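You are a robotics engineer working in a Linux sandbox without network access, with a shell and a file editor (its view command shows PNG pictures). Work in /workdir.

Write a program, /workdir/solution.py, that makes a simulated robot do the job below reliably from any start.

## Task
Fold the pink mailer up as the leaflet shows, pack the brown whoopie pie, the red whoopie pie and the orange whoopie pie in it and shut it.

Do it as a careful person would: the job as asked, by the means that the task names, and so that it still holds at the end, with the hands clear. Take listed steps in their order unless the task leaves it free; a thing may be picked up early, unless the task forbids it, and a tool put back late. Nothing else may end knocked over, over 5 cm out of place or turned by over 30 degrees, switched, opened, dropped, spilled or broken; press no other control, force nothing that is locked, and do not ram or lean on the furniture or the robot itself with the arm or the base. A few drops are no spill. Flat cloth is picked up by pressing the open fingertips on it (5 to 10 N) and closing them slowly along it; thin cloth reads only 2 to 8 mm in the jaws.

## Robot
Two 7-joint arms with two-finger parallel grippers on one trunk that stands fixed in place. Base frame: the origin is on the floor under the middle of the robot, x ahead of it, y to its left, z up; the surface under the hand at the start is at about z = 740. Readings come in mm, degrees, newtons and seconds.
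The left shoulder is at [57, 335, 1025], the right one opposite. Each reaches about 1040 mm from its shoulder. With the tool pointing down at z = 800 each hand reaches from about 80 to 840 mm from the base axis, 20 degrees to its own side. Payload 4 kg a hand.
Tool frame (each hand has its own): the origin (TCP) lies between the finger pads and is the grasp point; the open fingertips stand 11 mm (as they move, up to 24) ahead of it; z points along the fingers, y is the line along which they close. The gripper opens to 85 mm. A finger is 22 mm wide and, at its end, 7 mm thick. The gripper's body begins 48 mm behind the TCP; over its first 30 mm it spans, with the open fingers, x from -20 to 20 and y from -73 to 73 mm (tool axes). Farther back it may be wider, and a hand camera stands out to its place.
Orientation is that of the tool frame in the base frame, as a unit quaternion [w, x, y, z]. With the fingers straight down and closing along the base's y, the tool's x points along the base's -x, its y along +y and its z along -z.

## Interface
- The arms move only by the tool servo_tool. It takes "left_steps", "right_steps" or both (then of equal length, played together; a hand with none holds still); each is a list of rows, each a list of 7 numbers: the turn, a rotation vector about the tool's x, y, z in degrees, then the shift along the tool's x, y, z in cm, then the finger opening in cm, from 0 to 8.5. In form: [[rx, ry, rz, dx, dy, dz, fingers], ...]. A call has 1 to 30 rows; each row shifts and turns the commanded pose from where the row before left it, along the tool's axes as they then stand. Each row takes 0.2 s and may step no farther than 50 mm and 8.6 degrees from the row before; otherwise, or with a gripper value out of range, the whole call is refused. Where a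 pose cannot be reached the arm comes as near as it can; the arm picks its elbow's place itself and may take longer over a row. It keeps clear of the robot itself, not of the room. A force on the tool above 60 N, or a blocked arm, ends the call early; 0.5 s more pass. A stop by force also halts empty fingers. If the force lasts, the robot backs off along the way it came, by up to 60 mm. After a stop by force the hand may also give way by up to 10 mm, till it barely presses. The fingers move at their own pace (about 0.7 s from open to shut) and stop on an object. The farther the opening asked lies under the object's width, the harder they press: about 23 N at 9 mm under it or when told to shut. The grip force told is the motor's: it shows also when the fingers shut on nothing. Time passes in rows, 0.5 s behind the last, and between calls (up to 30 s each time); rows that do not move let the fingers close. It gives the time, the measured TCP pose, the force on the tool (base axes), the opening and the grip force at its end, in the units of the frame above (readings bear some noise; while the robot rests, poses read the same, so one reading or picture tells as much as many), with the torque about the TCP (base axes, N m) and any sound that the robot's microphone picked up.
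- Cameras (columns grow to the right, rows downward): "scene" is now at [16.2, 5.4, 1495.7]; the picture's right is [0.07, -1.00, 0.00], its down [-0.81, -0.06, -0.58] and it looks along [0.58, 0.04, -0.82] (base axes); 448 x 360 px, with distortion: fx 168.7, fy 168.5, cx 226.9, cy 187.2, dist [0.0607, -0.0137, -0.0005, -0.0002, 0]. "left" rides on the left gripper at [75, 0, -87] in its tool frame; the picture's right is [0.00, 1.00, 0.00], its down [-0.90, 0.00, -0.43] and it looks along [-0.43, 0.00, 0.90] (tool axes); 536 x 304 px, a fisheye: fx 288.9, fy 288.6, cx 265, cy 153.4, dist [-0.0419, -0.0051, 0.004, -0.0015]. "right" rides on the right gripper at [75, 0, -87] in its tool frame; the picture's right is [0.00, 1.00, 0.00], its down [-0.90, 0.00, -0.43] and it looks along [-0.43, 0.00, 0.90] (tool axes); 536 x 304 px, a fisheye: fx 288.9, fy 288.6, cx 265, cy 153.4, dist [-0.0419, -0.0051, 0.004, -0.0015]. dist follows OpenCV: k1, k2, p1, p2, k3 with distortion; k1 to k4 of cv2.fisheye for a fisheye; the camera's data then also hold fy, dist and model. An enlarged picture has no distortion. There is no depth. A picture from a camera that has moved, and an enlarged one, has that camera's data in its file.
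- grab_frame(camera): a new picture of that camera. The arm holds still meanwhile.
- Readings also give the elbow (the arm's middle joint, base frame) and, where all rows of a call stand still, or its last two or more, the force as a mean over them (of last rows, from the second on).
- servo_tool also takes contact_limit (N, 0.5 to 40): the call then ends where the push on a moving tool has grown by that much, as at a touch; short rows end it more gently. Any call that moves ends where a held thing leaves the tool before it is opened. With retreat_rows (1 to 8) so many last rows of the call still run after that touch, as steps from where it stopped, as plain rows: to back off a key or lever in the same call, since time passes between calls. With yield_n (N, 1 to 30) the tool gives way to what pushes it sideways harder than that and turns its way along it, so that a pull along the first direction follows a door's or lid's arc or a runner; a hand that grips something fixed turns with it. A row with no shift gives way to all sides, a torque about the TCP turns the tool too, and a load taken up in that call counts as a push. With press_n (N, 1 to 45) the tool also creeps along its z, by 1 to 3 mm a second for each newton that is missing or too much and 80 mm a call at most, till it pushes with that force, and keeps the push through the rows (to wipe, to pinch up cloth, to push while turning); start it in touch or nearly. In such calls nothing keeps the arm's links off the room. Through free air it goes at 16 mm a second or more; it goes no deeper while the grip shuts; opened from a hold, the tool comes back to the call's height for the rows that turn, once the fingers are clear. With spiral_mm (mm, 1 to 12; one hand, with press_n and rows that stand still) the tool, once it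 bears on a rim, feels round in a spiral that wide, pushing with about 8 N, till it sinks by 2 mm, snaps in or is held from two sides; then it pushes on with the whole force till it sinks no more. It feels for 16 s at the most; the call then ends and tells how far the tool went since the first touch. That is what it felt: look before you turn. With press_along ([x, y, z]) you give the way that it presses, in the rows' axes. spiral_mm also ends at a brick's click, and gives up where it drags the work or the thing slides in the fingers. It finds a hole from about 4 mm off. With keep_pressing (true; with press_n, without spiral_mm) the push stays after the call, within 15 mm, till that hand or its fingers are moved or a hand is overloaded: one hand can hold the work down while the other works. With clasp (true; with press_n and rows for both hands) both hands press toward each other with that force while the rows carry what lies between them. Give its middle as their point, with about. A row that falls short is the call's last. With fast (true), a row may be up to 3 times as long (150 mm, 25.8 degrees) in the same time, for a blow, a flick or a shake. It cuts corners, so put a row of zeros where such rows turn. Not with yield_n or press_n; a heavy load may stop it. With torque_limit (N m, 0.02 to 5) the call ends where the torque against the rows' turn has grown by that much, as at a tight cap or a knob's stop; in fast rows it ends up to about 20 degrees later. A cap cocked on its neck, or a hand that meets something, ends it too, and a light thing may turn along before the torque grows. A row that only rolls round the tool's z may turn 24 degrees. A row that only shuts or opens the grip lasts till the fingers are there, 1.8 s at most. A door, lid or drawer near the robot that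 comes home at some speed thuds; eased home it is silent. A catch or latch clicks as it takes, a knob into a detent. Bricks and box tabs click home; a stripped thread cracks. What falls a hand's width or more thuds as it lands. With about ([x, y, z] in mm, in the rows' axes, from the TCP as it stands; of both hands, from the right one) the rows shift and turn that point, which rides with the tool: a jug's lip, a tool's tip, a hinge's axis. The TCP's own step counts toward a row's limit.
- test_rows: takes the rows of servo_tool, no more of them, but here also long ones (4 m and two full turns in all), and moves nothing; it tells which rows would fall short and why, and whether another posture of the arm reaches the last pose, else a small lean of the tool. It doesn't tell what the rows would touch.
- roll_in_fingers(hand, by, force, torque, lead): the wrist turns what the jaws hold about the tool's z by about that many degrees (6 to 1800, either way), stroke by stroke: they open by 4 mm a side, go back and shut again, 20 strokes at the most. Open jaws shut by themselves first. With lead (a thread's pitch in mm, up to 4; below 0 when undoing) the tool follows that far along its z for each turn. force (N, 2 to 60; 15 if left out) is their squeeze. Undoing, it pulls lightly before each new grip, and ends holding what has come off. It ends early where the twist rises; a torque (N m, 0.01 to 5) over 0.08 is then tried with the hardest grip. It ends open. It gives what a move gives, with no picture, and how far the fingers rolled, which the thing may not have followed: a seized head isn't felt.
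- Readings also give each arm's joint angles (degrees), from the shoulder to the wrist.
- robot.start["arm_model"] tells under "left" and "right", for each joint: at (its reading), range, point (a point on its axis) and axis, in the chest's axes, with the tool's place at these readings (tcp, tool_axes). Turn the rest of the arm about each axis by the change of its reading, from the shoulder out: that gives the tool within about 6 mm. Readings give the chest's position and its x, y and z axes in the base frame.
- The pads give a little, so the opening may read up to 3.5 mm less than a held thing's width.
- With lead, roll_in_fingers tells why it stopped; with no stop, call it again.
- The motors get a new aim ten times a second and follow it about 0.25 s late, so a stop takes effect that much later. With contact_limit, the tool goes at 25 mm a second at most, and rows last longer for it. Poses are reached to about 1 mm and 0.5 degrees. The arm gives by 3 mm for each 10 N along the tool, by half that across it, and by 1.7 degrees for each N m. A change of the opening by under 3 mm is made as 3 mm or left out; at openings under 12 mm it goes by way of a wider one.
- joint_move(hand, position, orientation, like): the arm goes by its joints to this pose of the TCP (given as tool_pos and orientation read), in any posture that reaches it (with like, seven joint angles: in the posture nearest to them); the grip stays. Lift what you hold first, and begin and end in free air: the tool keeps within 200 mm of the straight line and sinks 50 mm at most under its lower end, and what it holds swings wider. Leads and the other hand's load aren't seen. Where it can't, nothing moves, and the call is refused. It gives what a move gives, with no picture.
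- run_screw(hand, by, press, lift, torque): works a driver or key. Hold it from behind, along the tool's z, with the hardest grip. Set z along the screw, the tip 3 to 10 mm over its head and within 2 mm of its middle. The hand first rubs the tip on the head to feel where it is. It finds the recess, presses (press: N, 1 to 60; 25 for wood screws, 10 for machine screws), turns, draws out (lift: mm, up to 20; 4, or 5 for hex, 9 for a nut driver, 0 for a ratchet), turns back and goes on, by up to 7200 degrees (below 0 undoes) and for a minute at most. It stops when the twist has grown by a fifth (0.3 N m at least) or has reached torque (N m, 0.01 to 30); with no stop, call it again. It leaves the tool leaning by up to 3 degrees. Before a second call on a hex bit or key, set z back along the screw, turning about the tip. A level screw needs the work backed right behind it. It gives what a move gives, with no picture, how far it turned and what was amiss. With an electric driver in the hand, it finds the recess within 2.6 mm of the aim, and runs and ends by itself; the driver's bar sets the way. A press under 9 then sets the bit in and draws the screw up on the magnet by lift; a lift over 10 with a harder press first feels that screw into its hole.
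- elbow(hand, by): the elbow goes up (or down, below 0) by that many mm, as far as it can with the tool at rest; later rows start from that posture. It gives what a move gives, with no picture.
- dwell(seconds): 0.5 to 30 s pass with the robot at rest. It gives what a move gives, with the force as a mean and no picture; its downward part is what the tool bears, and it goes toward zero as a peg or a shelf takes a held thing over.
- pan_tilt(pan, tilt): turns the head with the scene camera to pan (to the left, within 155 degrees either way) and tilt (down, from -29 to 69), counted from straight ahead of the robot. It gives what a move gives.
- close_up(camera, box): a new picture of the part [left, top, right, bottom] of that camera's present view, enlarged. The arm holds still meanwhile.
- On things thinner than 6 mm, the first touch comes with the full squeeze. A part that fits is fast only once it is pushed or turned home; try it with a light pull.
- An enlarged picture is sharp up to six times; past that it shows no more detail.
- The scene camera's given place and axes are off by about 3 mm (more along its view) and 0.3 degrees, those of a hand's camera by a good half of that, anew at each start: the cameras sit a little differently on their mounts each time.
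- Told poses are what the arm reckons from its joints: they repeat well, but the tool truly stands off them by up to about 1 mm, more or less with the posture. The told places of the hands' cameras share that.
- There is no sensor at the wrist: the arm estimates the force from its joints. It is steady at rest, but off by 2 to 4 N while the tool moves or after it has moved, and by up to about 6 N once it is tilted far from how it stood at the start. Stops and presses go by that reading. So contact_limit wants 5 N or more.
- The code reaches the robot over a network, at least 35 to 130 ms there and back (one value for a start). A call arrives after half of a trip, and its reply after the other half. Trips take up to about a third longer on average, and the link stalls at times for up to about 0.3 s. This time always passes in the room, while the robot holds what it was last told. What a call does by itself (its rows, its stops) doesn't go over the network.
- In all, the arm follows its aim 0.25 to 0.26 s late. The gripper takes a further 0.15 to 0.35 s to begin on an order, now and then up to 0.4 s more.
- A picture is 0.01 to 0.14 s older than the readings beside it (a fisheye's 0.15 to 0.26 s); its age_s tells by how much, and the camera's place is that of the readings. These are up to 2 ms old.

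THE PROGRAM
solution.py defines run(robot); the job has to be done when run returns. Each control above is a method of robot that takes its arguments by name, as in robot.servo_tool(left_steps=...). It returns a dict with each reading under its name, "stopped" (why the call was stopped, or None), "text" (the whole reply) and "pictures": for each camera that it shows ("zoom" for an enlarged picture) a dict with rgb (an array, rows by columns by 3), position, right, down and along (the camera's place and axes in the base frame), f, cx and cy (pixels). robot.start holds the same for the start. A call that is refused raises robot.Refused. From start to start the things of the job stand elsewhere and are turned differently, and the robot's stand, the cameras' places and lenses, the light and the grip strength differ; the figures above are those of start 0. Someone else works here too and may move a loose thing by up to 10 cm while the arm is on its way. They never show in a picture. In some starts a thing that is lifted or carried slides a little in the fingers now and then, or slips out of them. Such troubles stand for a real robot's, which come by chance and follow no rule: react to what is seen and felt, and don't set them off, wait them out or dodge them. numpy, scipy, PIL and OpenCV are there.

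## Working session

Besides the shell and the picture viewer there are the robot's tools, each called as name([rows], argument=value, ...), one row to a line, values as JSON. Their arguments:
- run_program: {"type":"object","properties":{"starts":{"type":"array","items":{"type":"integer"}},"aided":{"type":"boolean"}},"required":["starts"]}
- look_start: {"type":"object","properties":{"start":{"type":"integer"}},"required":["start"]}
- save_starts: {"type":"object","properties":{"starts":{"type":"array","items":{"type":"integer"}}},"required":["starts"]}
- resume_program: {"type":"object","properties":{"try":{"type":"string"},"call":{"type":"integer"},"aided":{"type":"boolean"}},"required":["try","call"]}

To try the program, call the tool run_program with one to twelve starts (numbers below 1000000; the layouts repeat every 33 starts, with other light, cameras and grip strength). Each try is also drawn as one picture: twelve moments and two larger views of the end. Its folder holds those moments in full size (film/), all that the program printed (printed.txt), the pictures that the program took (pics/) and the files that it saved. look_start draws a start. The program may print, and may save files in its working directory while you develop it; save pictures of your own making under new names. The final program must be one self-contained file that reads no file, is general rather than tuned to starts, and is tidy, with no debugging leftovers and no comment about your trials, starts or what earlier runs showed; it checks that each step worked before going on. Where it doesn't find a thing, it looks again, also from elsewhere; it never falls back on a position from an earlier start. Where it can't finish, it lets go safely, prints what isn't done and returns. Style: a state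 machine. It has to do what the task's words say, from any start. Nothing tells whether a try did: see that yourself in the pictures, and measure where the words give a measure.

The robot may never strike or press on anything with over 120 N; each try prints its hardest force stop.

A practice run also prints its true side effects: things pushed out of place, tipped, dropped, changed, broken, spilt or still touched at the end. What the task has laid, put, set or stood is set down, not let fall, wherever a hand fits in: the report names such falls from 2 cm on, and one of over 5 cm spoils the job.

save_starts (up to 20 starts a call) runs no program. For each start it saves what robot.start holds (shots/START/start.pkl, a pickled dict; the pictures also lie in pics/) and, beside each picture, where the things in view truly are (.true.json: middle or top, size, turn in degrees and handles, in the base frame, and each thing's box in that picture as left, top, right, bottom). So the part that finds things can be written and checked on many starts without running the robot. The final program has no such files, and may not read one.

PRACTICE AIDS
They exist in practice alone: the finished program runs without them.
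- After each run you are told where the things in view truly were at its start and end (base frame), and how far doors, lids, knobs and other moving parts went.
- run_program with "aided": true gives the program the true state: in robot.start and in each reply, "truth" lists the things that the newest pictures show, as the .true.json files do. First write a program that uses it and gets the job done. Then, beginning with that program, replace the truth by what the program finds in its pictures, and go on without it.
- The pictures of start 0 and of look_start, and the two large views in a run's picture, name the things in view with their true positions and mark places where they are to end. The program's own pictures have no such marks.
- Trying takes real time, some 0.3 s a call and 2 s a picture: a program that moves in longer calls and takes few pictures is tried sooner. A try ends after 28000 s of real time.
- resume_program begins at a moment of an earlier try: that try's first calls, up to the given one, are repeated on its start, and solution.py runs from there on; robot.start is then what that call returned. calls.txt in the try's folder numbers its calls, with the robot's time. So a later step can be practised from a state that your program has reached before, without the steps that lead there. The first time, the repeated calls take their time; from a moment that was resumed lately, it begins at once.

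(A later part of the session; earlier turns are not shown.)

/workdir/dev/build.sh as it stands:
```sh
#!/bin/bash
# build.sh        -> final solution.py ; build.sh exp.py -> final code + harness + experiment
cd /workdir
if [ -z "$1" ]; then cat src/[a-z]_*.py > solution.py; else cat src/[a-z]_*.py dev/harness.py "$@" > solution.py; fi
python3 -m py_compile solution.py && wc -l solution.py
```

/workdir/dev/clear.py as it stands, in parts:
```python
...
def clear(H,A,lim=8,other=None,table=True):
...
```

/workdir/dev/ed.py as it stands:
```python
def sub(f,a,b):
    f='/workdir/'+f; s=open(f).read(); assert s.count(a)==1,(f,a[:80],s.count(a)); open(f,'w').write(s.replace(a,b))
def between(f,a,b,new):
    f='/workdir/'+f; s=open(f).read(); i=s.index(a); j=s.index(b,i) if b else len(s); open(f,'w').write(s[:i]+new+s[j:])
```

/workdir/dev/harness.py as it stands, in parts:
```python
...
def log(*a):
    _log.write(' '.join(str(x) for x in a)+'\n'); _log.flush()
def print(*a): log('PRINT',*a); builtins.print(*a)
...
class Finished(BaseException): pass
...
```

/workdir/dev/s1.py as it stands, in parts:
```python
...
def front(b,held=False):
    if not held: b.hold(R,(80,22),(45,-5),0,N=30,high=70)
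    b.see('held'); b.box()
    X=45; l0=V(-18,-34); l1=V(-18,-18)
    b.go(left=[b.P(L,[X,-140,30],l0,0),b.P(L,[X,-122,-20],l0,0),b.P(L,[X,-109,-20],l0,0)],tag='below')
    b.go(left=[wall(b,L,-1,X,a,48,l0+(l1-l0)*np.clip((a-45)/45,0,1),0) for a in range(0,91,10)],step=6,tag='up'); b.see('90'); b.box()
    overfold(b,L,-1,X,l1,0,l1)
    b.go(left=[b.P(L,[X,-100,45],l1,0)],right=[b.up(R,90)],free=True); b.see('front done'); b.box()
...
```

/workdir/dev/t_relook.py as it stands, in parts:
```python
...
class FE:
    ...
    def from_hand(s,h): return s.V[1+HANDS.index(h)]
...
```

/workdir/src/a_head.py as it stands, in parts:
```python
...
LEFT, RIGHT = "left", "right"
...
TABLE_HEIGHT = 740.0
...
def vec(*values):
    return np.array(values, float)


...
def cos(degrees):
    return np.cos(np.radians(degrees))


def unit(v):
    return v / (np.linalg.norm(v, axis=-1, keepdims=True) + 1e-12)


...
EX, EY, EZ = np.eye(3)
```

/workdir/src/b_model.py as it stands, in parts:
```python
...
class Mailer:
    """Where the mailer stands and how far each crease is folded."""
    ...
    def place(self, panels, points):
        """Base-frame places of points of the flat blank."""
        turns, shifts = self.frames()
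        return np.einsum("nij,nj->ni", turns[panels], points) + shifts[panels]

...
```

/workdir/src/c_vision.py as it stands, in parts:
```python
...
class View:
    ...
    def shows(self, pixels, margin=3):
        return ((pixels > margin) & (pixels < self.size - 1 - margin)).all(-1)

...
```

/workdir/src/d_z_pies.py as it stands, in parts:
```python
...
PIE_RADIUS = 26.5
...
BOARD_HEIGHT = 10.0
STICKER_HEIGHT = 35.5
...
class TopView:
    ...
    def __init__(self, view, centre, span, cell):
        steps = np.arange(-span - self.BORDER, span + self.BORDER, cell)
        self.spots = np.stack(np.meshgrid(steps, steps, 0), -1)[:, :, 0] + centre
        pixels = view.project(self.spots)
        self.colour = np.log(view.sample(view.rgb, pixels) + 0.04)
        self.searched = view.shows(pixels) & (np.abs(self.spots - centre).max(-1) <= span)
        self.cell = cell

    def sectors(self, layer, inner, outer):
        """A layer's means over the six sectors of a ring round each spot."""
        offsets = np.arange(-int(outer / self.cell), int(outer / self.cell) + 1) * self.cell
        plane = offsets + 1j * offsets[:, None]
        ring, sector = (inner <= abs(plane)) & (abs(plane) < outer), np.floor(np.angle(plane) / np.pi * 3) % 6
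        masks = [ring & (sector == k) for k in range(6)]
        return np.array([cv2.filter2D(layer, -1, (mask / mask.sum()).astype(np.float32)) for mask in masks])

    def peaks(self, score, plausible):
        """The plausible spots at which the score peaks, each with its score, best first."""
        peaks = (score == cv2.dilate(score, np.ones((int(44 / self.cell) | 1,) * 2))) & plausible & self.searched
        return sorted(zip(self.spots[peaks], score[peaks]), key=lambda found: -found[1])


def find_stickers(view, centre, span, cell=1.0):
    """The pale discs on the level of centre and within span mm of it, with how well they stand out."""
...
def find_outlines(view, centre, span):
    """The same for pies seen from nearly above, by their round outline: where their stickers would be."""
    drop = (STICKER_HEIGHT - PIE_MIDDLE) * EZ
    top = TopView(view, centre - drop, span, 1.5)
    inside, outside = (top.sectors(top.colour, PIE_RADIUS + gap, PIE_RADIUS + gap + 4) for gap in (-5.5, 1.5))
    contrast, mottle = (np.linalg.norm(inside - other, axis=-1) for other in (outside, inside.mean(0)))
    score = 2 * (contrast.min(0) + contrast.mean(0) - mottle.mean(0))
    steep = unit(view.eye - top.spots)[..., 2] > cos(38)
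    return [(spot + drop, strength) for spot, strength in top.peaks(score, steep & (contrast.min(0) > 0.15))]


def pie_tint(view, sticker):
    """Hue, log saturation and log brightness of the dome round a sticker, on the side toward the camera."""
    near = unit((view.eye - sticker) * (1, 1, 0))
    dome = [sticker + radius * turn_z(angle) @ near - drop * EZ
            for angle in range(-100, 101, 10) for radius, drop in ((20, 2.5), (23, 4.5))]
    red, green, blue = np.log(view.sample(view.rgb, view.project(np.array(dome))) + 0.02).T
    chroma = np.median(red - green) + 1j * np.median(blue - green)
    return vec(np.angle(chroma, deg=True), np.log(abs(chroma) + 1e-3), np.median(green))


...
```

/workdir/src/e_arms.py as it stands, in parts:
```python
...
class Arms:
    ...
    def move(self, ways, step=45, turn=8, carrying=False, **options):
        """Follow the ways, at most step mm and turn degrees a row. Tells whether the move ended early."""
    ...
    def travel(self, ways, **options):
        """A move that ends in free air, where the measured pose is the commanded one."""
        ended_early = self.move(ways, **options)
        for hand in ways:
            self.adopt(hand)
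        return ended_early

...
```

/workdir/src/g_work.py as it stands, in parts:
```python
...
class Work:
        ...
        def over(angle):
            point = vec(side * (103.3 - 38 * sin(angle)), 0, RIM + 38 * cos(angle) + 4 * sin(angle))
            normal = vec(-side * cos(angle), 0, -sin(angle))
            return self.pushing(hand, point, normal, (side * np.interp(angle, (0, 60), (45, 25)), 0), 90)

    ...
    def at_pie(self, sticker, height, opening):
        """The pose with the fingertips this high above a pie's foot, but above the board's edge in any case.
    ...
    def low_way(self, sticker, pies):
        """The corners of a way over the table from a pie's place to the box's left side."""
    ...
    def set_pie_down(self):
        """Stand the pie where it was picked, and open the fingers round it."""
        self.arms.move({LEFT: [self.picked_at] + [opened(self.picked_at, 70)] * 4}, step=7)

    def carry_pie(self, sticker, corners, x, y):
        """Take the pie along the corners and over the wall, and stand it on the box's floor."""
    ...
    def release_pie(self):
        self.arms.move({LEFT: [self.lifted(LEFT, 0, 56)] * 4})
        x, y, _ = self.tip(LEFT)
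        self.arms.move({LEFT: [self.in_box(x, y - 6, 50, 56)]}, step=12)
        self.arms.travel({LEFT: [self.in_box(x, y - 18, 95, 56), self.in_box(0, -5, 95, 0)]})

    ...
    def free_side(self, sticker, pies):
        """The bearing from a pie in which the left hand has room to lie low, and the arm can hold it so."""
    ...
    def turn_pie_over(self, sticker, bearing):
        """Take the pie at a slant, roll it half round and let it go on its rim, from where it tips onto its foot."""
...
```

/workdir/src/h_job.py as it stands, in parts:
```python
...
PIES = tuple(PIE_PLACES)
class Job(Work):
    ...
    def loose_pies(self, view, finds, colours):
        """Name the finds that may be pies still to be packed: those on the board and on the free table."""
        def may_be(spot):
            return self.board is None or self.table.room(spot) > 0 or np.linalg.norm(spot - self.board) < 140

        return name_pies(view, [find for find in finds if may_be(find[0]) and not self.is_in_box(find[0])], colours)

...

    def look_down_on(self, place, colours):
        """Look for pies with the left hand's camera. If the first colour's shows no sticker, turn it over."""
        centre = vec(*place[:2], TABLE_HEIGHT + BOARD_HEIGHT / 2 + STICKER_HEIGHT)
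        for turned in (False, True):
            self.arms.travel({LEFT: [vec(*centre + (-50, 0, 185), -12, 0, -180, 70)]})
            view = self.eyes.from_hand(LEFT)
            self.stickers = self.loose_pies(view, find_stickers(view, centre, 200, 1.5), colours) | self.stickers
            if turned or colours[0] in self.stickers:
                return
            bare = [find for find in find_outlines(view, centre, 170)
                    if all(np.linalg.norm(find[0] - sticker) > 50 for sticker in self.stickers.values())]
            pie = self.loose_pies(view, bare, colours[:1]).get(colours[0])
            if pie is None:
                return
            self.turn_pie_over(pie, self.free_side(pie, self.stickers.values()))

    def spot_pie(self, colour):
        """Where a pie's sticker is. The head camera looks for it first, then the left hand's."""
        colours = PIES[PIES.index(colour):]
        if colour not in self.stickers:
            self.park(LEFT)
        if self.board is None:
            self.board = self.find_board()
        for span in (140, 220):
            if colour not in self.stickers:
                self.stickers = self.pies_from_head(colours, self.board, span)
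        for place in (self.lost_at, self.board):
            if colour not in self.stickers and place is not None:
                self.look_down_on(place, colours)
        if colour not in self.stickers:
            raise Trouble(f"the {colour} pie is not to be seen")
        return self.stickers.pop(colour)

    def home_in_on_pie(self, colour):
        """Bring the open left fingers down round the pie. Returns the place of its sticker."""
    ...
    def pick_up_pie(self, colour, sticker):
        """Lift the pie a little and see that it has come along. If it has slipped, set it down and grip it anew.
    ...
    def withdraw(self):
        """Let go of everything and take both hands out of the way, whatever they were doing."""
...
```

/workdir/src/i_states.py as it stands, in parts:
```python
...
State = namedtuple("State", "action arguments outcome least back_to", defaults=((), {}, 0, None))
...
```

```bash
cd /workdir; cut -c1-150 runs/101*/log.txt
```

```text
333 t604 == pack the red pie
   336 t604 look 510 -175 -90.2 mv 2  
   351 t632 turn_pie_over [160]  
   359 t641 home_in_on_pie ['red'] [567.   80.7 774.8] 
   362 t645 lift_pie []  w 48.0 grip 1.4
   369 packed_pies [array([27.9, 19.1]), array([-55.1,  18.8])] truth []
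   375 t661 look 509 -175 -90.3 mv 1  
375 t661 == pack the orange pie
   381 t667 home_in_on_pie ['orange'] [587.8 237.4 785.1] 
   call 383 servo_tool ['stopped in row 2 (left hand): the held thing left the tool; the commanded pose is now the measured one']
   384 t671 lift_pie []  w 48.0 grip 2.3
   391 packed_pies [array([57.9, 20.3]), array([-56.1,  19.7]), array([ 0., -7.])] truth []
   394 t682 look 509 -175 -90.3 mv 0  
```

```bash
cd /workdir; python3 - <<'E'
import sys; sys.path.insert(0,'dev')
from ed import *
sub('src/d_z_pies.py','''        self.searched = view.shows(pixels) & (np.abs(self.spots - centre).max(-1) <= span)
''','''        self.shown = view.shows(pixels)
        self.searched = self.shown & (np.abs(self.spots - centre).max(-1) <= span)
''')
between('src/d_z_pies.py','    steep = unit(','def pie_tint','''    steep = unit(view.eye - top.spots)[..., 2] > cos(38)
    whole = top.sectors(top.shown.astype(np.float32), PIE_RADIUS, top.BORDER).min(0) > 0.99
    return [(spot + drop, strength) for spot, strength in top.peaks(score, steep & whole & (contrast.min(0) > 0.15))]


''')
between('src/h_job.py','    def look_down_on','    def spot_pie','''    def look_down_on(self, place, colours):
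        """Look for pies with the left hand's camera. Returns where the first colour's lies if it shows no sticker."""
        centre = vec(*place[:2], TABLE_HEIGHT + BOARD_HEIGHT / 2 + STICKER_HEIGHT)
        self.arms.travel({LEFT: [vec(*centre + (-25, 0, 185), -12, 0, -180, 70)]})
        view = self.eyes.from_hand(LEFT)
        self.stickers = self.loose_pies(view, find_stickers(view, centre, 200, 1.5), colours) | self.stickers
        bare = [find for find in find_outlines(view, centre, 170)
                if all(np.linalg.norm(find[0] - sticker) > 50 for sticker in self.stickers.values())]
        return None if colours[0] in self.stickers else self.loose_pies(view, bare, colours[:1]).get(colours[0])

    def search_round(self, place, colours):
        """Look for the first colour's pie round a place. If it lies on its head, turn it over."""
        for x in (0, -110, 110):
            pie = self.look_down_on(place + x * EX, colours)
            if pie is not None and (pie := self.look_down_on(pie, colours)) is not None:
                self.turn_pie_over(pie, self.free_side(pie, self.stickers.values()))
                self.look_down_on(pie, colours)
            if colours[0] in self.stickers:
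                return

''')
sub('src/h_job.py','''                self.look_down_on(place, colours)
        if colour not''','''                self.search_round(place, colours)
        if colour not''')
E
cat > dev/x14.py <<'E'
def overturn_test(self):
    a=self.arms; rng=np.random.default_rng(int(self.mailer.x*7)); r=a.robot
    self.mailer=Mailer(max(510,self.table.front[1]+85),-260,-90,740)
    sv=self.look_down_on
    def ld(place,colours):
        v0=self.eyes.from_hand
        def keep(h):
            v=v0(h); pickle.dump((v.picture,v.camera.grey,v.camera.error,place,colours,r.T.get(colours[0]+' whoopie pie',{}).get('centre')),open('down_%03d.pkl'%r.n,'wb')); return v
        self.eyes.from_hand=keep
        try: o=sv(place,colours)
        finally: self.eyes.from_hand=v0
        t=r.T.get(colours[0]+' whoopie pie',{}).get('centre')
        log('   down',place[:2],'->',o if o is None else o[:2],list(self.stickers),'truth',t); return o
    self.look_down_on=ld
    k0=rng.integers(3)
    for k,c in enumerate(PIES):
      try:
        s=self.home_in_on_pie(c); others=list(self.stickers.values()); corners=self.low_way(s,others); mode=(k+k0)%3; p=s.copy()
        if mode:
            s=self.pick_up_pie(c,s); d=unit((corners[0]-s)*(1,1,0))
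            p=s+d*(84 if mode==1 else 120); p[2]=775.5
            a.move({LEFT:[self.at_pie(p,24,47.5)]},step=25); self.picked_at=self.at_pie(p,8,47.5); self.set_pie_down()
        a.travel({LEFT:[self.at_pie(p,150,70)]})
        log(c,'mode',mode,p); self.turn_pie_over(p,self.free_side(p,others))
        self.stickers.clear(); self.lost_at=p+(*rng.uniform(-40,40,2),0)
        s=self.home_in_on_pie(c); corners=self.low_way(s,self.stickers.values())
        self.carry_pie(self.pick_up_pie(c,s),corners,(-60,60,0)[k],(19,19,-7)[k]); self.release_pie(); log(c,'OK'); builtins.print(c,'ok',end='; ')
      except Exception as e:
        log(c,'FAIL',e,traceback.format_exc()[-300:] if not isinstance(e,Trouble) else ''); builtins.print(c,'FAIL',e,end='; '); self.withdraw()
    raise Finished()
STATES={"find the mailer":STATES["find the mailer"],"test":State(overturn_test)}
E
dev/build.sh dev/x14.py
```

```text
2120 solution.py
```

run_program(starts=[1,9,18,30,49,57], aided=true)

```text
start 1: the program ran to its end; ended at 304 s after 175 calls; force stops 0; side effects: none; picture: runs/102_start1/film.png
truly, at the start (base frame, mm): pink mailer middle [478.0, -78.0, 741.0], turned -103.0 degrees; brown whoopie pie middle [677.0, 277.0, 766.0], turned -99.0 degrees; pink mailer inside top [482.0, -79.0, 743.0], turned -103.0 degrees; red whoopie pie middle [685.0, 194.0, 766.0], turned -85.0 degrees; orange whoopie pie middle [693.0, 110.0, 766.0], turned -71.0 degrees; pink mailer right back ear middle [528.0, -215.0, 741.0], turned to 0.0 degrees (shut 90.0, open 0.0); pink mailer right outer wall middle [449.0, -208.0, 741.0], turned to -0.0 degrees (shut 90.0, open 0.0); pink mailer right wall top middle [441.0, -239.0, 741.0], turned to -0.0 degrees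 (shut 90.0, open 0.0); pink mailer right lid wing middle [609.0, -225.0, 741.0], turned to 0.0 degrees (shut 90.0, open 0.0); pink mailer right inner wall middle [434.0, -270.0, 741.0], turned to -0.0 degrees (shut 90.0, open 0.0); pink mailer back wall middle [557.0, -97.0, 741.0], turned to -0.0 degrees (shut 90.0, open 0.0); pink mailer right front ear middle [374.0, -180.0, 741.0], turned to -0.0 degrees (shut 90.0, open 0.0); pink mailer lid middle [634.0, -114.0, 741.0], turned to -0.0 degrees (shut 90.0, open 0.0); pink mailer front wall middle [400.0, -60.0, 741.0], turned to 0.0 degrees (shut 90.0, open 0.0); pink mailer tuck flap middle [707.0, -131.0, 741.0], turned to -0.0 degrees (shut 90.0, open 0.0); pink mailer left inner wall middle [522.0, 113.0, 741.0], turned to -0.0 degrees (shut 90.0, open 0.0)
truly, at the end (base frame, mm): pink mailer middle [478.0, -77.0, 742.0], turned -103.0 degrees; brown whoopie pie middle [530.0, -199.0, 759.0], turned -80.0 degrees; pink mailer inside top [482.0, -78.0, 743.0], turned -103.0 degrees; red whoopie pie middle [533.0, -320.0, 756.0], turned -75.0 degrees; orange whoopie pie middle [506.0, -260.0, 757.0], turned -34.0 degrees; pink mailer right back ear middle [527.0, -215.0, 741.0], turned to 0.0 degrees (shut 90.0, open 0.0); pink mailer right wall top middle [440.0, -238.0, 742.0], turned to 0.1 degrees (shut 90.0, open 0.0); pink mailer right inner wall middle [433.0, -268.0, 742.0], turned to -0.0 degrees (shut 90.0, open 0.0); pink mailer right outer wall middle [448.0, -206.0, 741.0], turned to -0.0 degrees (shut 90.0, open 0.0); pink mailer right lid wing middle [608.0, -224.0, 742.0], turned to 0.0 degrees (shut 90.0, open 0.0); pink mailer right front ear middle [373.0, -178.0, 742.0], turned to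 -0.0 degrees (shut 90.0, open 0.0); pink mailer back wall middle [557.0, -96.0, 741.0], turned to 0.0 degrees (shut 90.0, open 0.0); pink mailer lid middle [633.0, -114.0, 741.0], turned to -0.0 degrees (shut 90.0, open 0.0); pink mailer front wall middle [400.0, -59.0, 742.0], turned to -0.0 degrees (shut 90.0, open 0.0); pink mailer tuck flap middle [707.0, -132.0, 741.0], turned to -0.0 degrees (shut 90.0, open 0.0); pink mailer left back ear middle [583.0, 23.0, 742.0], turned to 0.0 degrees (shut 90.0, open 0.0)
truly, parts that move: pink mailer right back ear turns from 90 (shut) to 0 (open) degrees: 0 at the start, 0 to 0 on the way, 0 at the end; pink mailer right outer wall turns from 90 (shut) to 0 (open) degrees: -0 at the start, -0 to -0 on the way, -0 at the end; pink mailer right wall top turns from 90 (shut) to 0 (open) degrees: -0 at the start, -0 to 0.1 on the way, 0.1 at the end; pink mailer right lid wing turns from 90 (shut) to 0 (open) degrees: 0 at the start, 0 to 0 on the way, 0 at the end; pink mailer right inner wall turns from 90 (shut) to 0 (open) degrees: -0 at the start, -0 to -0 on the way, -0 at the end; pink mailer back wall turns from 90 (shut) to 0 (open) degrees: -0 at the start, -0 to -0 on the way, 0 at the end; pink mailer right front ear turns from 90 (shut) to 0 (open) degrees: -0 at the start, -0 to -0 on the way, -0 at the end; pink mailer lid turns from 90 (shut) to 0 (open) degrees: -0 at the start, -0 to -0 on the way, -0 at the end
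brown ok; red ok; orange ok;

start 9: the program ran to its end; ended at 328 s after 185 calls; force stops 0; side effects: none; picture: runs/102_start9/film.png
truly, at the start (base frame, mm): pink mailer middle [566.0, -262.0, 742.0], turned -91.0 degrees; brown whoopie pie middle [705.0, 147.0, 766.0], turned 134.0 degrees; pink mailer inside top [570.0, -262.0, 743.0], turned -91.0 degrees; red whoopie pie middle [634.0, 192.0, 766.0], turned 148.0 degrees; orange whoopie pie middle [563.0, 237.0, 766.0], turned 162.0 degrees; pink mailer front wall middle [485.0, -260.0, 742.0], turned to -0.0 degrees (shut 90.0, open 0.0); pink mailer left front ear middle [489.0, -138.0, 742.0], turned to -0.0 degrees (shut 90.0, open 0.0); pink mailer left outer wall middle [568.0, -129.0, 742.0], turned to -0.0 degrees (shut 90.0, open 0.0); pink mailer left wall top middle [569.0, -97.0, 742.0], turned to -0.0 degrees (shut 90.0, open 0.0); pink mailer back wall middle [646.0, -263.0, 742.0], turned to -0.0 degrees (shut 90.0, open 0.0); pink mailer left inner wall middle [569.0, -65.0, 742.0], turned to -0.0 degrees (shut 90.0, open 0.0); pink mailer left back ear middle [647.0, -141.0, 742.0], turned to 0.0 degrees (shut 90.0, open 0.0); pink mailer right front ear middle [484.0, -383.0, 742.0], turned to -0.0 degrees (shut 90.0, open 0.0); pink mailer right outer wall middle [563.0, -394.0, 742.0], turned to -0.0 degrees (shut 90.0, open 0.0); pink mailer right back ear middle [643.0, -385.0, 742.0], turned to -0.0 degrees (shut 90.0, open 0.0); serving board middle [634.0, 192.0, 745.0], turned 148.0 degrees
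truly, at the end (base frame, mm): pink mailer middle [566.0, -262.0, 742.0], turned -91.0 degrees; brown whoopie pie middle [657.0, 108.0, 762.0], turned 141.0 degrees; pink mailer inside top [570.0, -262.0, 743.0], turned -91.0 degrees; red whoopie pie middle [571.0, 113.0, 756.0], turned -136.0 degrees; orange whoopie pie middle [448.0, 121.0, 756.0], turned 156.0 degrees; pink mailer right front ear middle [484.0, -383.0, 742.0], turned to -0.0 degrees (shut 90.0, open 0.0); pink mailer front wall middle [485.0, -260.0, 742.0], turned to -0.0 degrees (shut 90.0, open 0.0); pink mailer right wall top middle [563.0, -426.0, 742.0], turned to -0.0 degrees (shut 90.0, open 0.0); pink mailer right outer wall middle [563.0, -394.0, 742.0], turned to -0.0 degrees (shut 90.0, open 0.0); pink mailer right inner wall middle [562.0, -458.0, 742.0], turned to -0.0 degrees (shut 90.0, open 0.0); pink mailer right back ear middle [643.0, -385.0, 742.0], turned to -0.0 degrees (shut 90.0, open 0.0); pink mailer left front ear middle [489.0, -138.0, 742.0], turned to -0.0 degrees (shut 90.0, open 0.0); pink mailer back wall middle [646.0, -263.0, 742.0], turned to -0.0 degrees (shut 90.0, open 0.0)
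truly, parts that move: pink mailer front wall turns from 90 (shut) to 0 (open) degrees: -0 at the start, -0 to -0 on the way, -0 at the end; pink mailer left front ear turns from 90 (shut) to 0 (open) degrees: -0 at the start, -0 to -0 on the way, -0 at the end; pink mailer left outer wall turns from 90 (shut) to 0 (open) degrees: -0 at the start, -0 to -0 on the way, -0 at the end; pink mailer left wall top turns from 90 (shut) to 0 (open) degrees: -0 at the start, -0 to -0 on the way, -0 at the end; pink mailer back wall turns from 90 (shut) to 0 (open) degrees: -0 at the start, -0 to -0 on the way, -0 at the end; pink mailer left inner wall turns from 90 (shut) to 0 (open) degrees: -0 at the start, -0 to -0 on the way, -0 at the end; pink mailer left back ear turns from 90 (shut) to 0 (open) degrees: 0 at the start, 0 to 0 on the way, 0 at the end; pink mailer right front ear turns from 90 (shut) to 0 (open) degrees: -0 at the start, -0 to -0 on the way, -0 at the end
brown FAIL the brown pie does not keep its place; red FAIL the red pie does not keep its place; orange FAIL a pose is out of reach;

start 18: the program ran to its end; ended at 318 s after 180 calls; force stops 0; side effects: none; picture: runs/102_start18/film.png
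truly, at the start (base frame, mm): pink mailer middle [574.0, -105.0, 742.0], turned -84.0 degrees; brown whoopie pie middle [844.0, 196.0, 766.0], turned 170.0 degrees; pink mailer inside top [578.0, -105.0, 743.0], turned -84.0 degrees; red whoopie pie middle [760.0, 190.0, 766.0], turned -176.0 degrees; orange whoopie pie middle [677.0, 184.0, 766.0], turned -162.0 degrees; pink mailer right front ear middle [509.0, -236.0, 742.0], turned to -0.0 degrees (shut 90.0, open 0.0); pink mailer front wall middle [494.0, -114.0, 742.0], turned to -0.0 degrees (shut 90.0, open 0.0); pink mailer right outer wall middle [589.0, -237.0, 742.0], turned to 0.0 degrees (shut 90.0, open 0.0); pink mailer right wall top middle [592.0, -269.0, 742.0], turned to -0.0 degrees (shut 90.0, open 0.0); pink mailer right inner wall middle [596.0, -300.0, 742.0], turned to -0.0 degrees (shut 90.0, open 0.0); pink mailer right back ear middle [666.0, -218.0, 742.0], turned to -0.0 degrees (shut 90.0, open 0.0); pink mailer back wall middle [654.0, -96.0, 742.0], turned to -0.0 degrees (shut 90.0, open 0.0); pink mailer left front ear middle [482.0, 8.0, 742.0], turned to -0.0 degrees (shut 90.0, open 0.0); pink mailer left outer wall middle [559.0, 27.0, 742.0], turned to 0.0 degrees (shut 90.0, open 0.0); pink mailer left inner wall middle [552.0, 90.0, 742.0], turned to -0.0 degrees (shut 90.0, open 0.0); pink mailer right lid wing middle [746.0, -200.0, 742.0], turned to -0.0 degrees (shut 90.0, open 0.0)
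truly, at the end (base frame, mm): pink mailer middle [573.0, -109.0, 741.0], turned -86.0 degrees; brown whoopie pie middle [555.0, -200.0, 759.0], turned -169.0 degrees; pink mailer inside top [577.0, -109.0, 743.0], turned -86.0 degrees; red whoopie pie middle [746.0, 249.0, 762.0], turned -175.0 degrees; orange whoopie pie middle [530.0, -260.0, 759.0], turned -159.0 degrees; pink mailer right front ear middle [502.0, -236.0, 742.0], turned to -0.0 degrees (shut 90.0, open 0.0); pink mailer right outer wall middle [582.0, -241.0, 741.0], turned to -0.0 degrees (shut 90.0, open 0.0); pink mailer right wall top middle [584.0, -274.0, 741.0], turned to 0.0 degrees (shut 90.0, open 0.0); pink mailer right inner wall middle [586.0, -305.0, 741.0], turned to -0.0 degrees (shut 90.0, open 0.0); pink mailer right back ear middle [660.0, -226.0, 742.0], turned to 0.0 degrees (shut 90.0, open 0.0); pink mailer front wall middle [493.0, -114.0, 742.0], turned to 0.0 degrees (shut 90.0, open 0.0); pink mailer back wall middle [653.0, -104.0, 742.0], turned to 0.0 degrees (shut 90.0, open 0.0); pink mailer right lid wing middle [740.0, -212.0, 742.0], turned to 0.0 degrees (shut 90.0, open 0.0); pink mailer lid middle [732.0, -99.0, 742.0], turned to -0.0 degrees (shut 90.0, open 0.0); pink mailer left front ear middle [486.0, 8.0, 742.0], turned to 0.0 degrees (shut 90.0, open 0.0); pink mailer left outer wall middle [564.0, 23.0, 742.0], turned to 0.0 degrees (shut 90.0, open 0.0)
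truly, parts that move: pink mailer right front ear turns from 90 (shut) to 0 (open) degrees: -0 at the start, -0 to -0 on the way, -0 at the end; pink mailer front wall turns from 90 (shut) to 0 (open) degrees: -0 at the start, -0 to -0 on the way, 0 at the end; pink mailer right outer wall turns from 90 (shut) to 0 (open) degrees: 0 at the start, 0 to 0 on the way, -0 at the end; pink mailer right wall top turns from 90 (shut) to 0 (open) degrees: -0 at the start, -0 to -0 on the way, 0 at the end; pink mailer right inner wall turns from 90 (shut) to 0 (open) degrees: -0 at the start, -0 to -0 on the way, -0 at the end; pink mailer right back ear turns from 90 (shut) to 0 (open) degrees: -0 at the start, -0 to -0 on the way, 0 at the end; pink mailer back wall turns from 90 (shut) to 0 (open) degrees: -0 at the start, -0 to -0 on the way, 0 at the end; pink mailer left front ear turns from 90 (shut) to 0 (open) degrees: -0 at the start, -0 to -0 on the way, 0 at the end
brown ok; red FAIL the red pie does not keep its place; orange ok;

start 30: the program ran to its end; ended at 338 s after 191 calls; force stops 0; side effects: none; picture: runs/102_start30/film.png
truly, at the start (base frame, mm): pink mailer middle [625.0, -188.0, 742.0], turned 142.0 degrees; brown whoopie pie middle [581.0, 157.0, 766.0], turned -39.0 degrees; pink mailer inside top [623.0, -191.0, 743.0], turned 142.0 degrees; red whoopie pie middle [657.0, 121.0, 766.0], turned -25.0 degrees; orange whoopie pie middle [733.0, 85.0, 766.0], turned -11.0 degrees; pink mailer right back ear middle [480.0, -174.0, 742.0], turned to -0.0 degrees (shut 90.0, open 0.0); pink mailer right lid wing middle [437.0, -243.0, 742.0], turned to -0.0 degrees (shut 90.0, open 0.0); pink mailer back wall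 middle [575.0, -251.0, 742.0], turned to -0.0 degrees (shut 90.0, open 0.0); pink mailer lid middle [526.0, -313.0, 742.0], turned to -0.0 degrees (shut 90.0, open 0.0); pink mailer right outer wall middle [521.0, -106.0, 742.0], turned to 0.0 degrees (shut 90.0, open 0.0); pink mailer right wall top middle [495.0, -86.0, 742.0], turned to -0.0 degrees (shut 90.0, open 0.0); pink mailer tuck flap middle [480.0, -372.0, 741.0], turned to 0.0 degrees (shut 90.0, open 0.0); pink mailer right inner wall middle [471.0, -66.0, 742.0], turned to -0.0 degrees (shut 90.0, open 0.0); serving board middle [657.0, 121.0, 745.0], turned -25.0 degrees; berry cream round middle [670.0, 328.0, 750.0], turned 90.0 degrees; pink mailer right front ear middle [578.0, -50.0, 742.0], turned to -0.0 degrees (shut 90.0, open 0.0)
truly, at the end (base frame, mm): pink mailer middle [625.0, -188.0, 742.0], turned 142.0 degrees; brown whoopie pie middle [534.0, -200.0, 759.0], turned -47.0 degrees; pink mailer inside top [623.0, -191.0, 743.0], turned 142.0 degrees; red whoopie pie middle [533.0, -320.0, 759.0], turned -31.0 degrees; orange whoopie pie middle [673.0, 52.0, 763.0], turned -16.0 degrees; pink mailer tuck flap middle [480.0, -372.0, 741.0], turned to 0.0 degrees (shut 90.0, open 0.0); pink mailer right lid wing middle [437.0, -243.0, 742.0], turned to 0.0 degrees (shut 90.0, open 0.0); pink mailer lid middle [526.0, -313.0, 742.0], turned to -0.0 degrees (shut 90.0, open 0.0); pink mailer left lid wing middle [615.0, -383.0, 742.0], turned to -0.0 degrees (shut 90.0, open 0.0); pink mailer right back ear middle [480.0, -174.0, 742.0], turned to 0.0 degrees (shut 90.0, open 0.0); pink mailer back wall middle [575.0, -251.0, 742.0], turned to 0.0 degrees (shut 90.0, open 0.0); vanilla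 cream round middle [671.0, 412.0, 750.0], turned 90.0 degrees; berry cream round middle [670.0, 328.0, 750.0], turned 90.0 degrees; pink mailer left back ear middle [672.0, -325.0, 742.0], turned to 0.0 degrees (shut 90.0, open 0.0)
truly, parts that move: pink mailer right back ear turns from 90 (shut) to 0 (open) degrees: -0 at the start, -0 to -0 on the way, 0 at the end; pink mailer right lid wing turns from 90 (shut) to 0 (open) degrees: -0 at the start, -0 to -0 on the way, 0 at the end; pink mailer back wall turns from 90 (shut) to 0 (open) degrees: -0 at the start, -0 to -0 on the way, 0 at the end; pink mailer lid turns from 90 (shut) to 0 (open) degrees: -0 at the start, -0 to -0 on the way, -0 at the end; pink mailer right outer wall turns from 90 (shut) to 0 (open) degrees: 0 at the start, 0 to 0 on the way, 0 at the end; pink mailer right wall top turns from 90 (shut) to 0 (open) degrees: -0 at the start, -0 to -0 on the way, -0 at the end; pink mailer tuck flap turns from 90 (shut) to 0 (open) degrees: 0 at the start, 0 to 0 on the way, 0 at the end; pink mailer right inner wall turns from 90 (shut) to 0 (open) degrees: -0 at the start, -0 to -0 on the way, -0 at the end
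brown ok; red ok; orange FAIL the orange pie does not keep its place;

start 49: the program ran to its end; ended at 328 s after 183 calls; force stops 0; side effects: none; picture: runs/102_start49/film.png
truly, at the start (base frame, mm): pink mailer middle [519.0, -119.0, 742.0], turned 57.0 degrees; brown whoopie pie middle [525.0, 230.0, 766.0], turned 3.0 degrees; pink mailer inside top [515.0, -117.0, 743.0], turned 57.0 degrees; red whoopie pie middle [605.0, 255.0, 766.0], turned 17.0 degrees; orange whoopie pie middle [686.0, 280.0, 766.0], turned 31.0 degrees; serving board middle [605.0, 255.0, 745.0], turned 17.0 degrees; berry cream round middle [671.0, 428.0, 750.0], turned 90.0 degrees; pink mailer back wall middle [450.0, -75.0, 742.0], turned to -0.1 degrees (shut 90.0, open 0.0); vanilla cream round middle [672.0, 512.0, 750.0], turned 90.0 degrees; vanilla cream round middle [754.0, 428.0, 750.0], turned 90.0 degrees; pink mailer lid middle [384.0, -33.0, 742.0], turned to -0.0 degrees (shut 90.0, open 0.0); pink mailer left back ear middle [386.0, -179.0, 742.0], turned to 0.0 degrees (shut 90.0, open 0.0); pink mailer left lid wing middle [323.0, -128.0, 742.0], turned to -0.0 degrees (shut 90.0, open 0.0); pink mailer right back ear middle [518.0, 27.0, 742.0], turned to -0.0 degrees (shut 90.0, open 0.0); small lined tray middle [755.0, 470.0, 744.0], turned -90.0 degrees; pink mailer left outer wall middle [447.0, -230.0, 742.0], turned to 0.0 degrees (shut 90.0, open 0.0)
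truly, at the end (base frame, mm): pink mailer middle [519.0, -119.0, 742.0], turned 57.0 degrees; brown whoopie pie middle [522.0, 229.0, 766.0], turned 11.0 degrees; pink mailer inside top [515.0, -117.0, 743.0], turned 57.0 degrees; red whoopie pie middle [572.0, 131.0, 756.0], turned 10.0 degrees; orange whoopie pie middle [504.0, -260.0, 759.0], turned -13.0 degrees; pink mailer left front ear middle [519.0, -264.0, 742.0], turned to 0.0 degrees (shut 90.0, open 0.0); pink mailer left outer wall middle [447.0, -230.0, 742.0], turned to 0.0 degrees (shut 90.0, open 0.0); pink mailer left wall top middle [430.0, -258.0, 742.0], turned to -0.0 degrees (shut 90.0, open 0.0); pink mailer left inner wall middle [413.0, -284.0, 742.0], turned to -0.0 degrees (shut 90.0, open 0.0); pink mailer front wall middle [586.0, -162.0, 742.0], turned to 0.0 degrees (shut 90.0, open 0.0); pink mailer left back ear middle [386.0, -179.0, 742.0], turned to -0.0 degrees (shut 90.0, open 0.0); pink mailer back wall middle [450.0, -75.0, 742.0], turned to -0.0 degrees (shut 90.0, open 0.0); pink mailer left lid wing middle [323.0, -128.0, 741.0], turned to -0.0 degrees (shut 90.0, open 0.0); pink mailer right front ear middle [651.0, -58.0, 742.0], turned to -0.0 degrees (shut 90.0, open 0.0); pink mailer lid middle [384.0, -33.0, 742.0], turned to -0.0 degrees (shut 90.0, open 0.0); pink mailer right outer wall middle [590.0, -7.0, 742.0], turned to -0.0 degrees (shut 90.0, open 0.0)
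truly, parts that move: pink mailer back wall turns from 90 (shut) to 0 (open) degrees: -0.1 at the start, -0.1 to -0 on the way, -0 at the end; pink mailer lid turns from 90 (shut) to 0 (open) degrees: -0 at the start, -0 to -0 on the way, -0 at the end; pink mailer left back ear turns from 90 (shut) to 0 (open) degrees: 0 at the start, 0 to 0 on the way, -0 at the end; pink mailer left lid wing turns from 90 (shut) to 0 (open) degrees: -0 at the start, -0 to -0 on the way, -0 at the end; pink mailer right back ear turns from 90 (shut) to 0 (open) degrees: -0 at the start, -0 to -0 on the way, -0 at the end; pink mailer left outer wall turns from 90 (shut) to 0 (open) degrees: 0 at the start, 0 to 0 on the way, 0 at the end; pink mailer right lid wing turns from 90 (shut) to 0 (open) degrees: -0 at the start, -0 to -0 on the way, -0 at the end; pink mailer front wall turns from 90 (shut) to 0 (open) degrees: -0 at the start, -0 to -0 on the way, 0 at the end
brown FAIL a pose is out of reach; red FAIL the red pie is not to be seen; orange ok;

start 57: the program ran to its end; ended at 310 s after 176 calls; force stops 0; side effects: none; picture: runs/102_start57/film.png
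truly, at the start (base frame, mm): pink mailer middle [544.0, -195.0, 741.0], turned -117.0 degrees; brown whoopie pie middle [658.0, 238.0, 766.0], turned -170.0 degrees; pink mailer inside top [547.0, -197.0, 743.0], turned -117.0 degrees; red whoopie pie middle [581.0, 203.0, 766.0], turned -156.0 degrees; orange whoopie pie middle [504.0, 169.0, 766.0], turned -142.0 degrees; pink mailer front wall middle [472.0, -159.0, 741.0], turned to 0.0 degrees (shut 90.0, open 0.0); pink mailer right front ear middle [418.0, -269.0, 741.0], turned to -0.0 degrees (shut 90.0, open 0.0); pink mailer right outer wall middle [484.0, -313.0, 741.0], turned to -0.0 degrees (shut 90.0, open 0.0); pink mailer back wall middle [616.0, -232.0, 741.0], turned to -0.0 degrees (shut 90.0, open 0.0); pink mailer right wall top middle [469.0, -342.0, 741.0], turned to -0.0 degrees (shut 90.0, open 0.0); pink mailer right back ear middle [559.0, -340.0, 741.0], turned to 0.0 degrees (shut 90.0, open 0.0); pink mailer left front ear middle [529.0, -50.0, 741.0], turned to -0.0 degrees (shut 90.0, open 0.0); pink mailer left outer wall middle [604.0, -77.0, 741.0], turned to -0.0 degrees (shut 90.0, open 0.0); pink mailer right inner wall middle [455.0, -370.0, 741.0], turned to -0.0 degrees (shut 90.0, open 0.0); serving board middle [581.0, 203.0, 745.0], turned -156.0 degrees; pink mailer left back ear middle [670.0, -122.0, 741.0], turned to 0.0 degrees (shut 90.0, open 0.0)
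truly, at the end (base frame, mm): pink mailer middle [544.0, -195.0, 741.0], turned -117.0 degrees; brown whoopie pie middle [638.0, 293.0, 762.0], turned -168.0 degrees; pink mailer inside top [547.0, -197.0, 743.0], turned -117.0 degrees; red whoopie pie middle [529.0, -321.0, 759.0], turned -177.0 degrees; orange whoopie pie middle [391.0, 102.0, 756.0], turned -152.0 degrees; pink mailer right inner wall middle [455.0, -370.0, 741.0], turned to 0.0 degrees (shut 90.0, open 0.0); pink mailer right wall top middle [469.0, -342.0, 741.0], turned to 0.0 degrees (shut 90.0, open 0.0); pink mailer right front ear middle [418.0, -269.0, 741.0], turned to 0.0 degrees (shut 90.0, open 0.0); pink mailer right outer wall middle [484.0, -313.0, 741.0], turned to 0.0 degrees (shut 90.0, open 0.0); pink mailer right back ear middle [559.0, -340.0, 741.0], turned to 0.0 degrees (shut 90.0, open 0.0); pink mailer front wall middle [472.0, -159.0, 742.0], turned to -0.0 degrees (shut 90.0, open 0.0); pink mailer right lid wing middle [635.0, -369.0, 741.0], turned to 0.0 degrees (shut 90.0, open 0.0); berry cream round middle [670.0, 428.0, 750.0], turned 90.0 degrees; serving board middle [580.0, 203.0, 745.0], turned -156.0 degrees; pink mailer back wall middle [616.0, -232.0, 741.0], turned to 0.0 degrees (shut 90.0, open 0.0); vanilla cream round middle [671.0, 512.0, 750.0], turned 90.0 degrees
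truly, parts that move: pink mailer front wall turns from 90 (shut) to 0 (open) degrees: 0 at the start, 0 to 0 on the way, -0 at the end; pink mailer right front ear turns from 90 (shut) to 0 (open) degrees: -0 at the start, -0 to -0 on the way, 0 at the end; pink mailer right outer wall turns from 90 (shut) to 0 (open) degrees: -0 at the start, -0 to -0 on the way, 0 at the end; pink mailer back wall turns from 90 (shut) to 0 (open) degrees: -0 at the start, -0 to -0 on the way, 0 at the end; pink mailer right wall top turns from 90 (shut) to 0 (open) degrees: -0 at the start, -0 to -0 on the way, 0 at the end; pink mailer right back ear turns from 90 (shut) to 0 (open) degrees: 0 at the start, 0 to 0 on the way, 0 at the end; pink mailer left front ear turns from 90 (shut) to 0 (open) degrees: -0 at the start, -0 to -0 on the way, -0 at the end; pink mailer left outer wall turns from 90 (shut) to 0 (open) degrees: -0 at the start, -0 to -0 on the way, -0 at the end
brown FAIL the brown pie does not keep its place; red ok; orange FAIL a pose is out of reach;
```

```bash
cd /workdir; for d in runs/102*; do echo $d; sed -n '/== test/,$p' $d/log.txt | grep -v "home_in\|lift_pie" | cut -c1-130; done
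```

```text
runs/102_start1
13 t25 == test
brown mode 1 [598.4 243.3 775.5]
   39 t67 turn_pie_over [190]  
   down [581.6 257.9] -> [570.1 235.9] ['red', 'orange'] truth [568.0, 238.0, 756.0]
   down [570.1 235.9] -> [569.1 234.9] ['red', 'orange'] truth [568.0, 238.0, 756.0]
   56 t99 turn_pie_over [200]  
   down [569.1 234.9] -> None ['brown', 'red', 'orange'] truth [542.0, 226.0, 756.0]
brown OK
   call 81 servo_tool ['stopped in row 2 (left hand): the held thing left the tool; the commanded pose is now the measured one']
   call 86 servo_tool ['stopped in row 2 (left hand): the held thing left the tool; the commanded pose is now the measured one']
red mode 2 [567.4 163.3 775.5]
   call 96 servo_tool ['stopped in row 2 (left hand): the held thing left the tool; the commanded pose is now the measured one']
   call 98 servo_tool ['stopped in row 25 (left hand): the held thing left the tool; the commanded pose is now the measured one']
   101 t175 turn_pie_over [190]  
   down [540.1 192.1] -> [542.1 158.1] ['orange'] truth [543.0, 160.0, 757.0]
   down [542.1 158.1] -> [542.6 158.6] ['orange'] truth [543.0, 160.0, 757.0]
   118 t207 turn_pie_over [190]  
   down [542.6 158.6] -> None ['red', 'orange'] truth [519.0, 158.0, 758.0]
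red OK
orange mode 0 [691.7 108.8 785.5]
   call 147 servo_tool ['stopped in row 2 (left hand): the held thing left the tool; the commanded pose is now the measured one']
   151 t267 turn_pie_over [190]  
   call 162 servo_tool ['stopped in row 2 (left hand): the held thing left the tool; the commanded pose is now the measured one']
   call 163 servo_tool ['stopped in row 3 (left hand): the held thing left the tool; the commanded pose is now the measured one']
   call 170 servo_tool ['stopped in row 10 (left hand): the held thing left the tool; the commanded pose is now the measured one']
orange OK
runs/102_start18
13 t34 == test
brown mode 2 [840.5  75.6 775.5]
   39 t77 turn_pie_over [190]  
brown OK
red mode 0 [755.5 189.  786.5]
   75 t141 turn_pie_over [100]  
   down [733.  203.2] -> [751.5 214.2] ['orange'] truth [750.0, 217.0, 766.0]
   down [751.5 214.2] -> [752.  217.7] ['orange'] truth [750.0, 217.0, 766.0]
   93 t178 turn_pie_over [110]  
   down [752.  217.7] -> None ['red', 'orange'] truth [746.0, 249.0, 762.0]
red FAIL the red pie does not keep its place 
   121 t222 withdraw []  
orange mode 1 [590.3 160.7 775.5]
   146 t262 turn_pie_over [190]  
   down [576.5 144.3] -> [560.5 155.3] [] truth [676.0, 182.0, 778.0]
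   down [560.5 155.3] -> [558.  155.8] [] truth [676.0, 182.0, 778.0]
   call 161 servo_tool ['stopped in row 26 (left hand): the held thing left the tool; the commanded pose is now the measured one']
   163 t292 turn_pie_over [190]  
   down [558.  155.8] -> None ['orange'] truth [534.0, 151.0, 756.0]
orange OK
runs/102_start30
13 t26 == test
brown mode 1 [540.6  81.1 775.5]
   39 t67 turn_pie_over [190]  
   down [507.3 110.9] -> [513.8  73.9] ['red', 'orange'] truth [516.0, 74.0, 756.0]
   down [513.8  73.9] -> [511.3  74.4] ['red', 'orange'] truth [516.0, 74.0, 756.0]
   56 t98 turn_pie_over [190]  
   down [511.3  74.4] -> None ['brown', 'red', 'orange'] truth [484.0, 71.0, 756.0]
brown OK
   call 81 servo_tool ['stopped in row 2 (left hand): the held thing left the tool; the commanded pose is now the measured one']
red mode 2 [578.6  25.9 775.5]
   95 t162 turn_pie_over [190]  
   down [601.6  33. ] -> [551.1  21.5] ['orange'] truth [553.0, 22.0, 756.0]
   down [551.1  21.5] -> [548.6  22. ] ['orange'] truth [553.0, 22.0, 756.0]
   112 t195 turn_pie_over [190]  
   down [548.6  22. ] -> None ['red', 'orange'] truth [523.0, 17.0, 756.0]
red OK
orange mode 0 [728.9  84.1 783.4]
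   150 t258 turn_pie_over [200]  
   down [729.9  46. ] -> [707.9  75. ] [] truth [702.0, 73.0, 766.0]
   down [707.9  75. ] -> [703.9  72.5] [] truth [702.0, 73.0, 766.0]
   call 163 servo_tool ['stopped in row 2 (left hand): the held thing left the tool; the commanded pose is now the measured one']
   167 t293 turn_pie_over [200]  
   down [703.9  72.5] -> [672.9  50.5] [] truth [673.0, 52.0, 763.0]
   down [619.9  46. ] -> None ['orange'] truth [673.0, 52.0, 763.0]
orange FAIL the orange pie does not keep its place 
   191 t338 withdraw []  
runs/102_start49
13 t26 == test
brown mode 0 [524.1 228.3 782.5]
   33 t58 turn_pie_over [210]  
   down [561.7 242.9] -> None ['red', 'orange'] truth [476.0, 200.0, 762.0]
   down [451.7 242.9] -> [476.2 199.9] ['red', 'orange'] truth [476.0, 200.0, 762.0]
   down [476.2 199.9] -> [476.7 200.4] ['red', 'orange'] truth [476.0, 200.0, 762.0]
   call 48 servo_tool ['stopped in row 2 (left hand): the held thing left the tool; the commanded pose is now the measured one']
   call 50 servo_tool ['left hand out of reach, approached as far as the arm can: row 26 (row 26: joint 6, 7 at its end (1 is at t
   50 t87 turn_pie_over [210]  
brown FAIL a pose is out of reach 
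   61 t118 withdraw []  
   call 72 servo_tool ['stopped in row 2 (left hand): the held thing left the tool; the commanded pose is now the measured one']
red mode 1 [605.9 169.8 775.5]
   call 82 servo_tool ['stopped in row 2 (left hand): the held thing left the tool; the commanded pose is now the measured one']
   86 t160 turn_pie_over [240]  
   down [568.3 166.8] -> [583.8 141.8] ['orange'] truth [584.0, 143.0, 756.0]
   down [583.8 141.8] -> [582.8 142.3] ['orange'] truth [584.0, 143.0, 756.0]
   call 100 servo_tool ['stopped in row 3 (left hand): the held thing left the tool; the commanded pose is now the measured one']
   104 t195 turn_pie_over [230]  
   down [582.8 142.3] -> [599.8 160.8] ['orange'] truth [597.0, 159.0, 766.0]
   down [458.3 166.8] -> None ['orange'] truth [597.0, 159.0, 766.0]
   down [678.3 166.8] -> None ['orange'] truth [597.0, 159.0, 766.0]
   down [606.  254.5] -> None ['orange'] truth [597.0, 159.0, 766.0]
   down [496.  254.5] -> None ['orange'] truth [597.0, 159.0, 766.0]
   down [716.  254.5] -> None ['orange'] truth [597.0, 159.0, 766.0]
red FAIL the red pie is not to be seen 
   124 t226 withdraw []  
orange mode 2 [688.7 159.1 775.5]
   149 t268 turn_pie_over [220]  
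   down [673.6 145.3] -> [666.6 130.8] [] truth [664.0, 131.0, 756.0]
   down [666.6 130.8] -> [664.1 131.3] [] truth [664.0, 131.0, 756.0]
   call 162 servo_tool ['stopped in row 2 (left hand): the held thing left the tool; the commanded pose is now the measured one']
   166 t301 turn_pie_over [200]  
   down [664.1 131.3] -> None ['orange'] truth [642.0, 122.0, 756.0]
orange OK
runs/102_start57
13 t24 == test
brown mode 0 [656.1 236.6 782.2]
   34 t65 turn_pie_over [110]  
   down [678.  244.7] -> [650.  260.2] ['orange', 'red'] truth [647.0, 263.0, 766.0]
   down [650.  260.2] -> [650.5 262.2] ['red', 'orange'] truth [647.0, 263.0, 766.0]
   52 t103 turn_pie_over [110]  
   down [650.5 262.2] -> None ['red', 'brown', 'orange'] truth [638.0, 293.0, 762.0]
brown FAIL the brown pie does not keep its place 
   80 t147 withdraw []  
red mode 1 [598.4 120.8 775.5]
   105 t186 turn_pie_over [230]  
   down [587.5 117.1] -> [582.   98.1] ['orange'] truth [582.0, 100.0, 756.0]
   down [582.   98.1] -> [582.5  98.6] ['orange'] truth [582.0, 100.0, 756.0]
   122 t218 turn_pie_over [220]  
   down [582.5  98.6] -> None ['red', 'orange'] truth [561.0, 79.0, 756.0]
   call 133 servo_tool ['stopped in row 2 (left hand): the held thing left the tool; the commanded pose is now the measured one']
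red OK
orange mode 2 [402.6 100.5 775.5]
   call 165 servo_tool ['left hand out of reach, approached as far as the arm can: row 25 (row 25: joint 6, 7 at its end (1 is at 
   165 t282 turn_pie_over [190]  
orange FAIL a pose is out of reach 
   176 t310 withdraw []  
runs/102_start9
13 t26 == test
brown mode 0 [704.8 147.9 784.1]
   33 t62 turn_pie_over [220]  
   down [674.1 156.3] -> [682.1 128.3] ['red', 'orange'] truth [674.0, 129.0, 766.0]
   down [682.1 128.3] -> [681.1 130.3] ['red', 'orange'] truth [674.0, 129.0, 766.0]
   50 t96 turn_pie_over [220]  
   down [681.1 130.3] -> None ['red', 'brown', 'orange'] truth [656.0, 108.0, 762.0]
brown FAIL the brown pie does not keep its place 
   78 t145 withdraw []  
   call 92 servo_tool ['stopped in row 4 (left hand): the held thing left the tool; the commanded pose is now the measured one']
red mode 1 [597.6 116.7 775.5]
   103 t185 turn_pie_over [190]  
red FAIL the red pie does not keep its place 
   133 t234 withdraw []  
orange mode 2 [503.6 133.8 775.5]
   158 t272 turn_pie_over [190]  
   down [523.7 149.7] -> [476.2 124.7] [] truth [474.0, 126.0, 756.0]
   down [476.2 124.7] -> [473.7 125.2] [] truth [474.0, 126.0, 756.0]
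   call 174 servo_tool ['left hand out of reach, approached as far as the arm can: row 3 (row 3: joint 6, 7 at its end (1 is at th
   174 t299 turn_pie_over [190]  
orange FAIL a pose is out of reach 
   185 t328 withdraw []  
```

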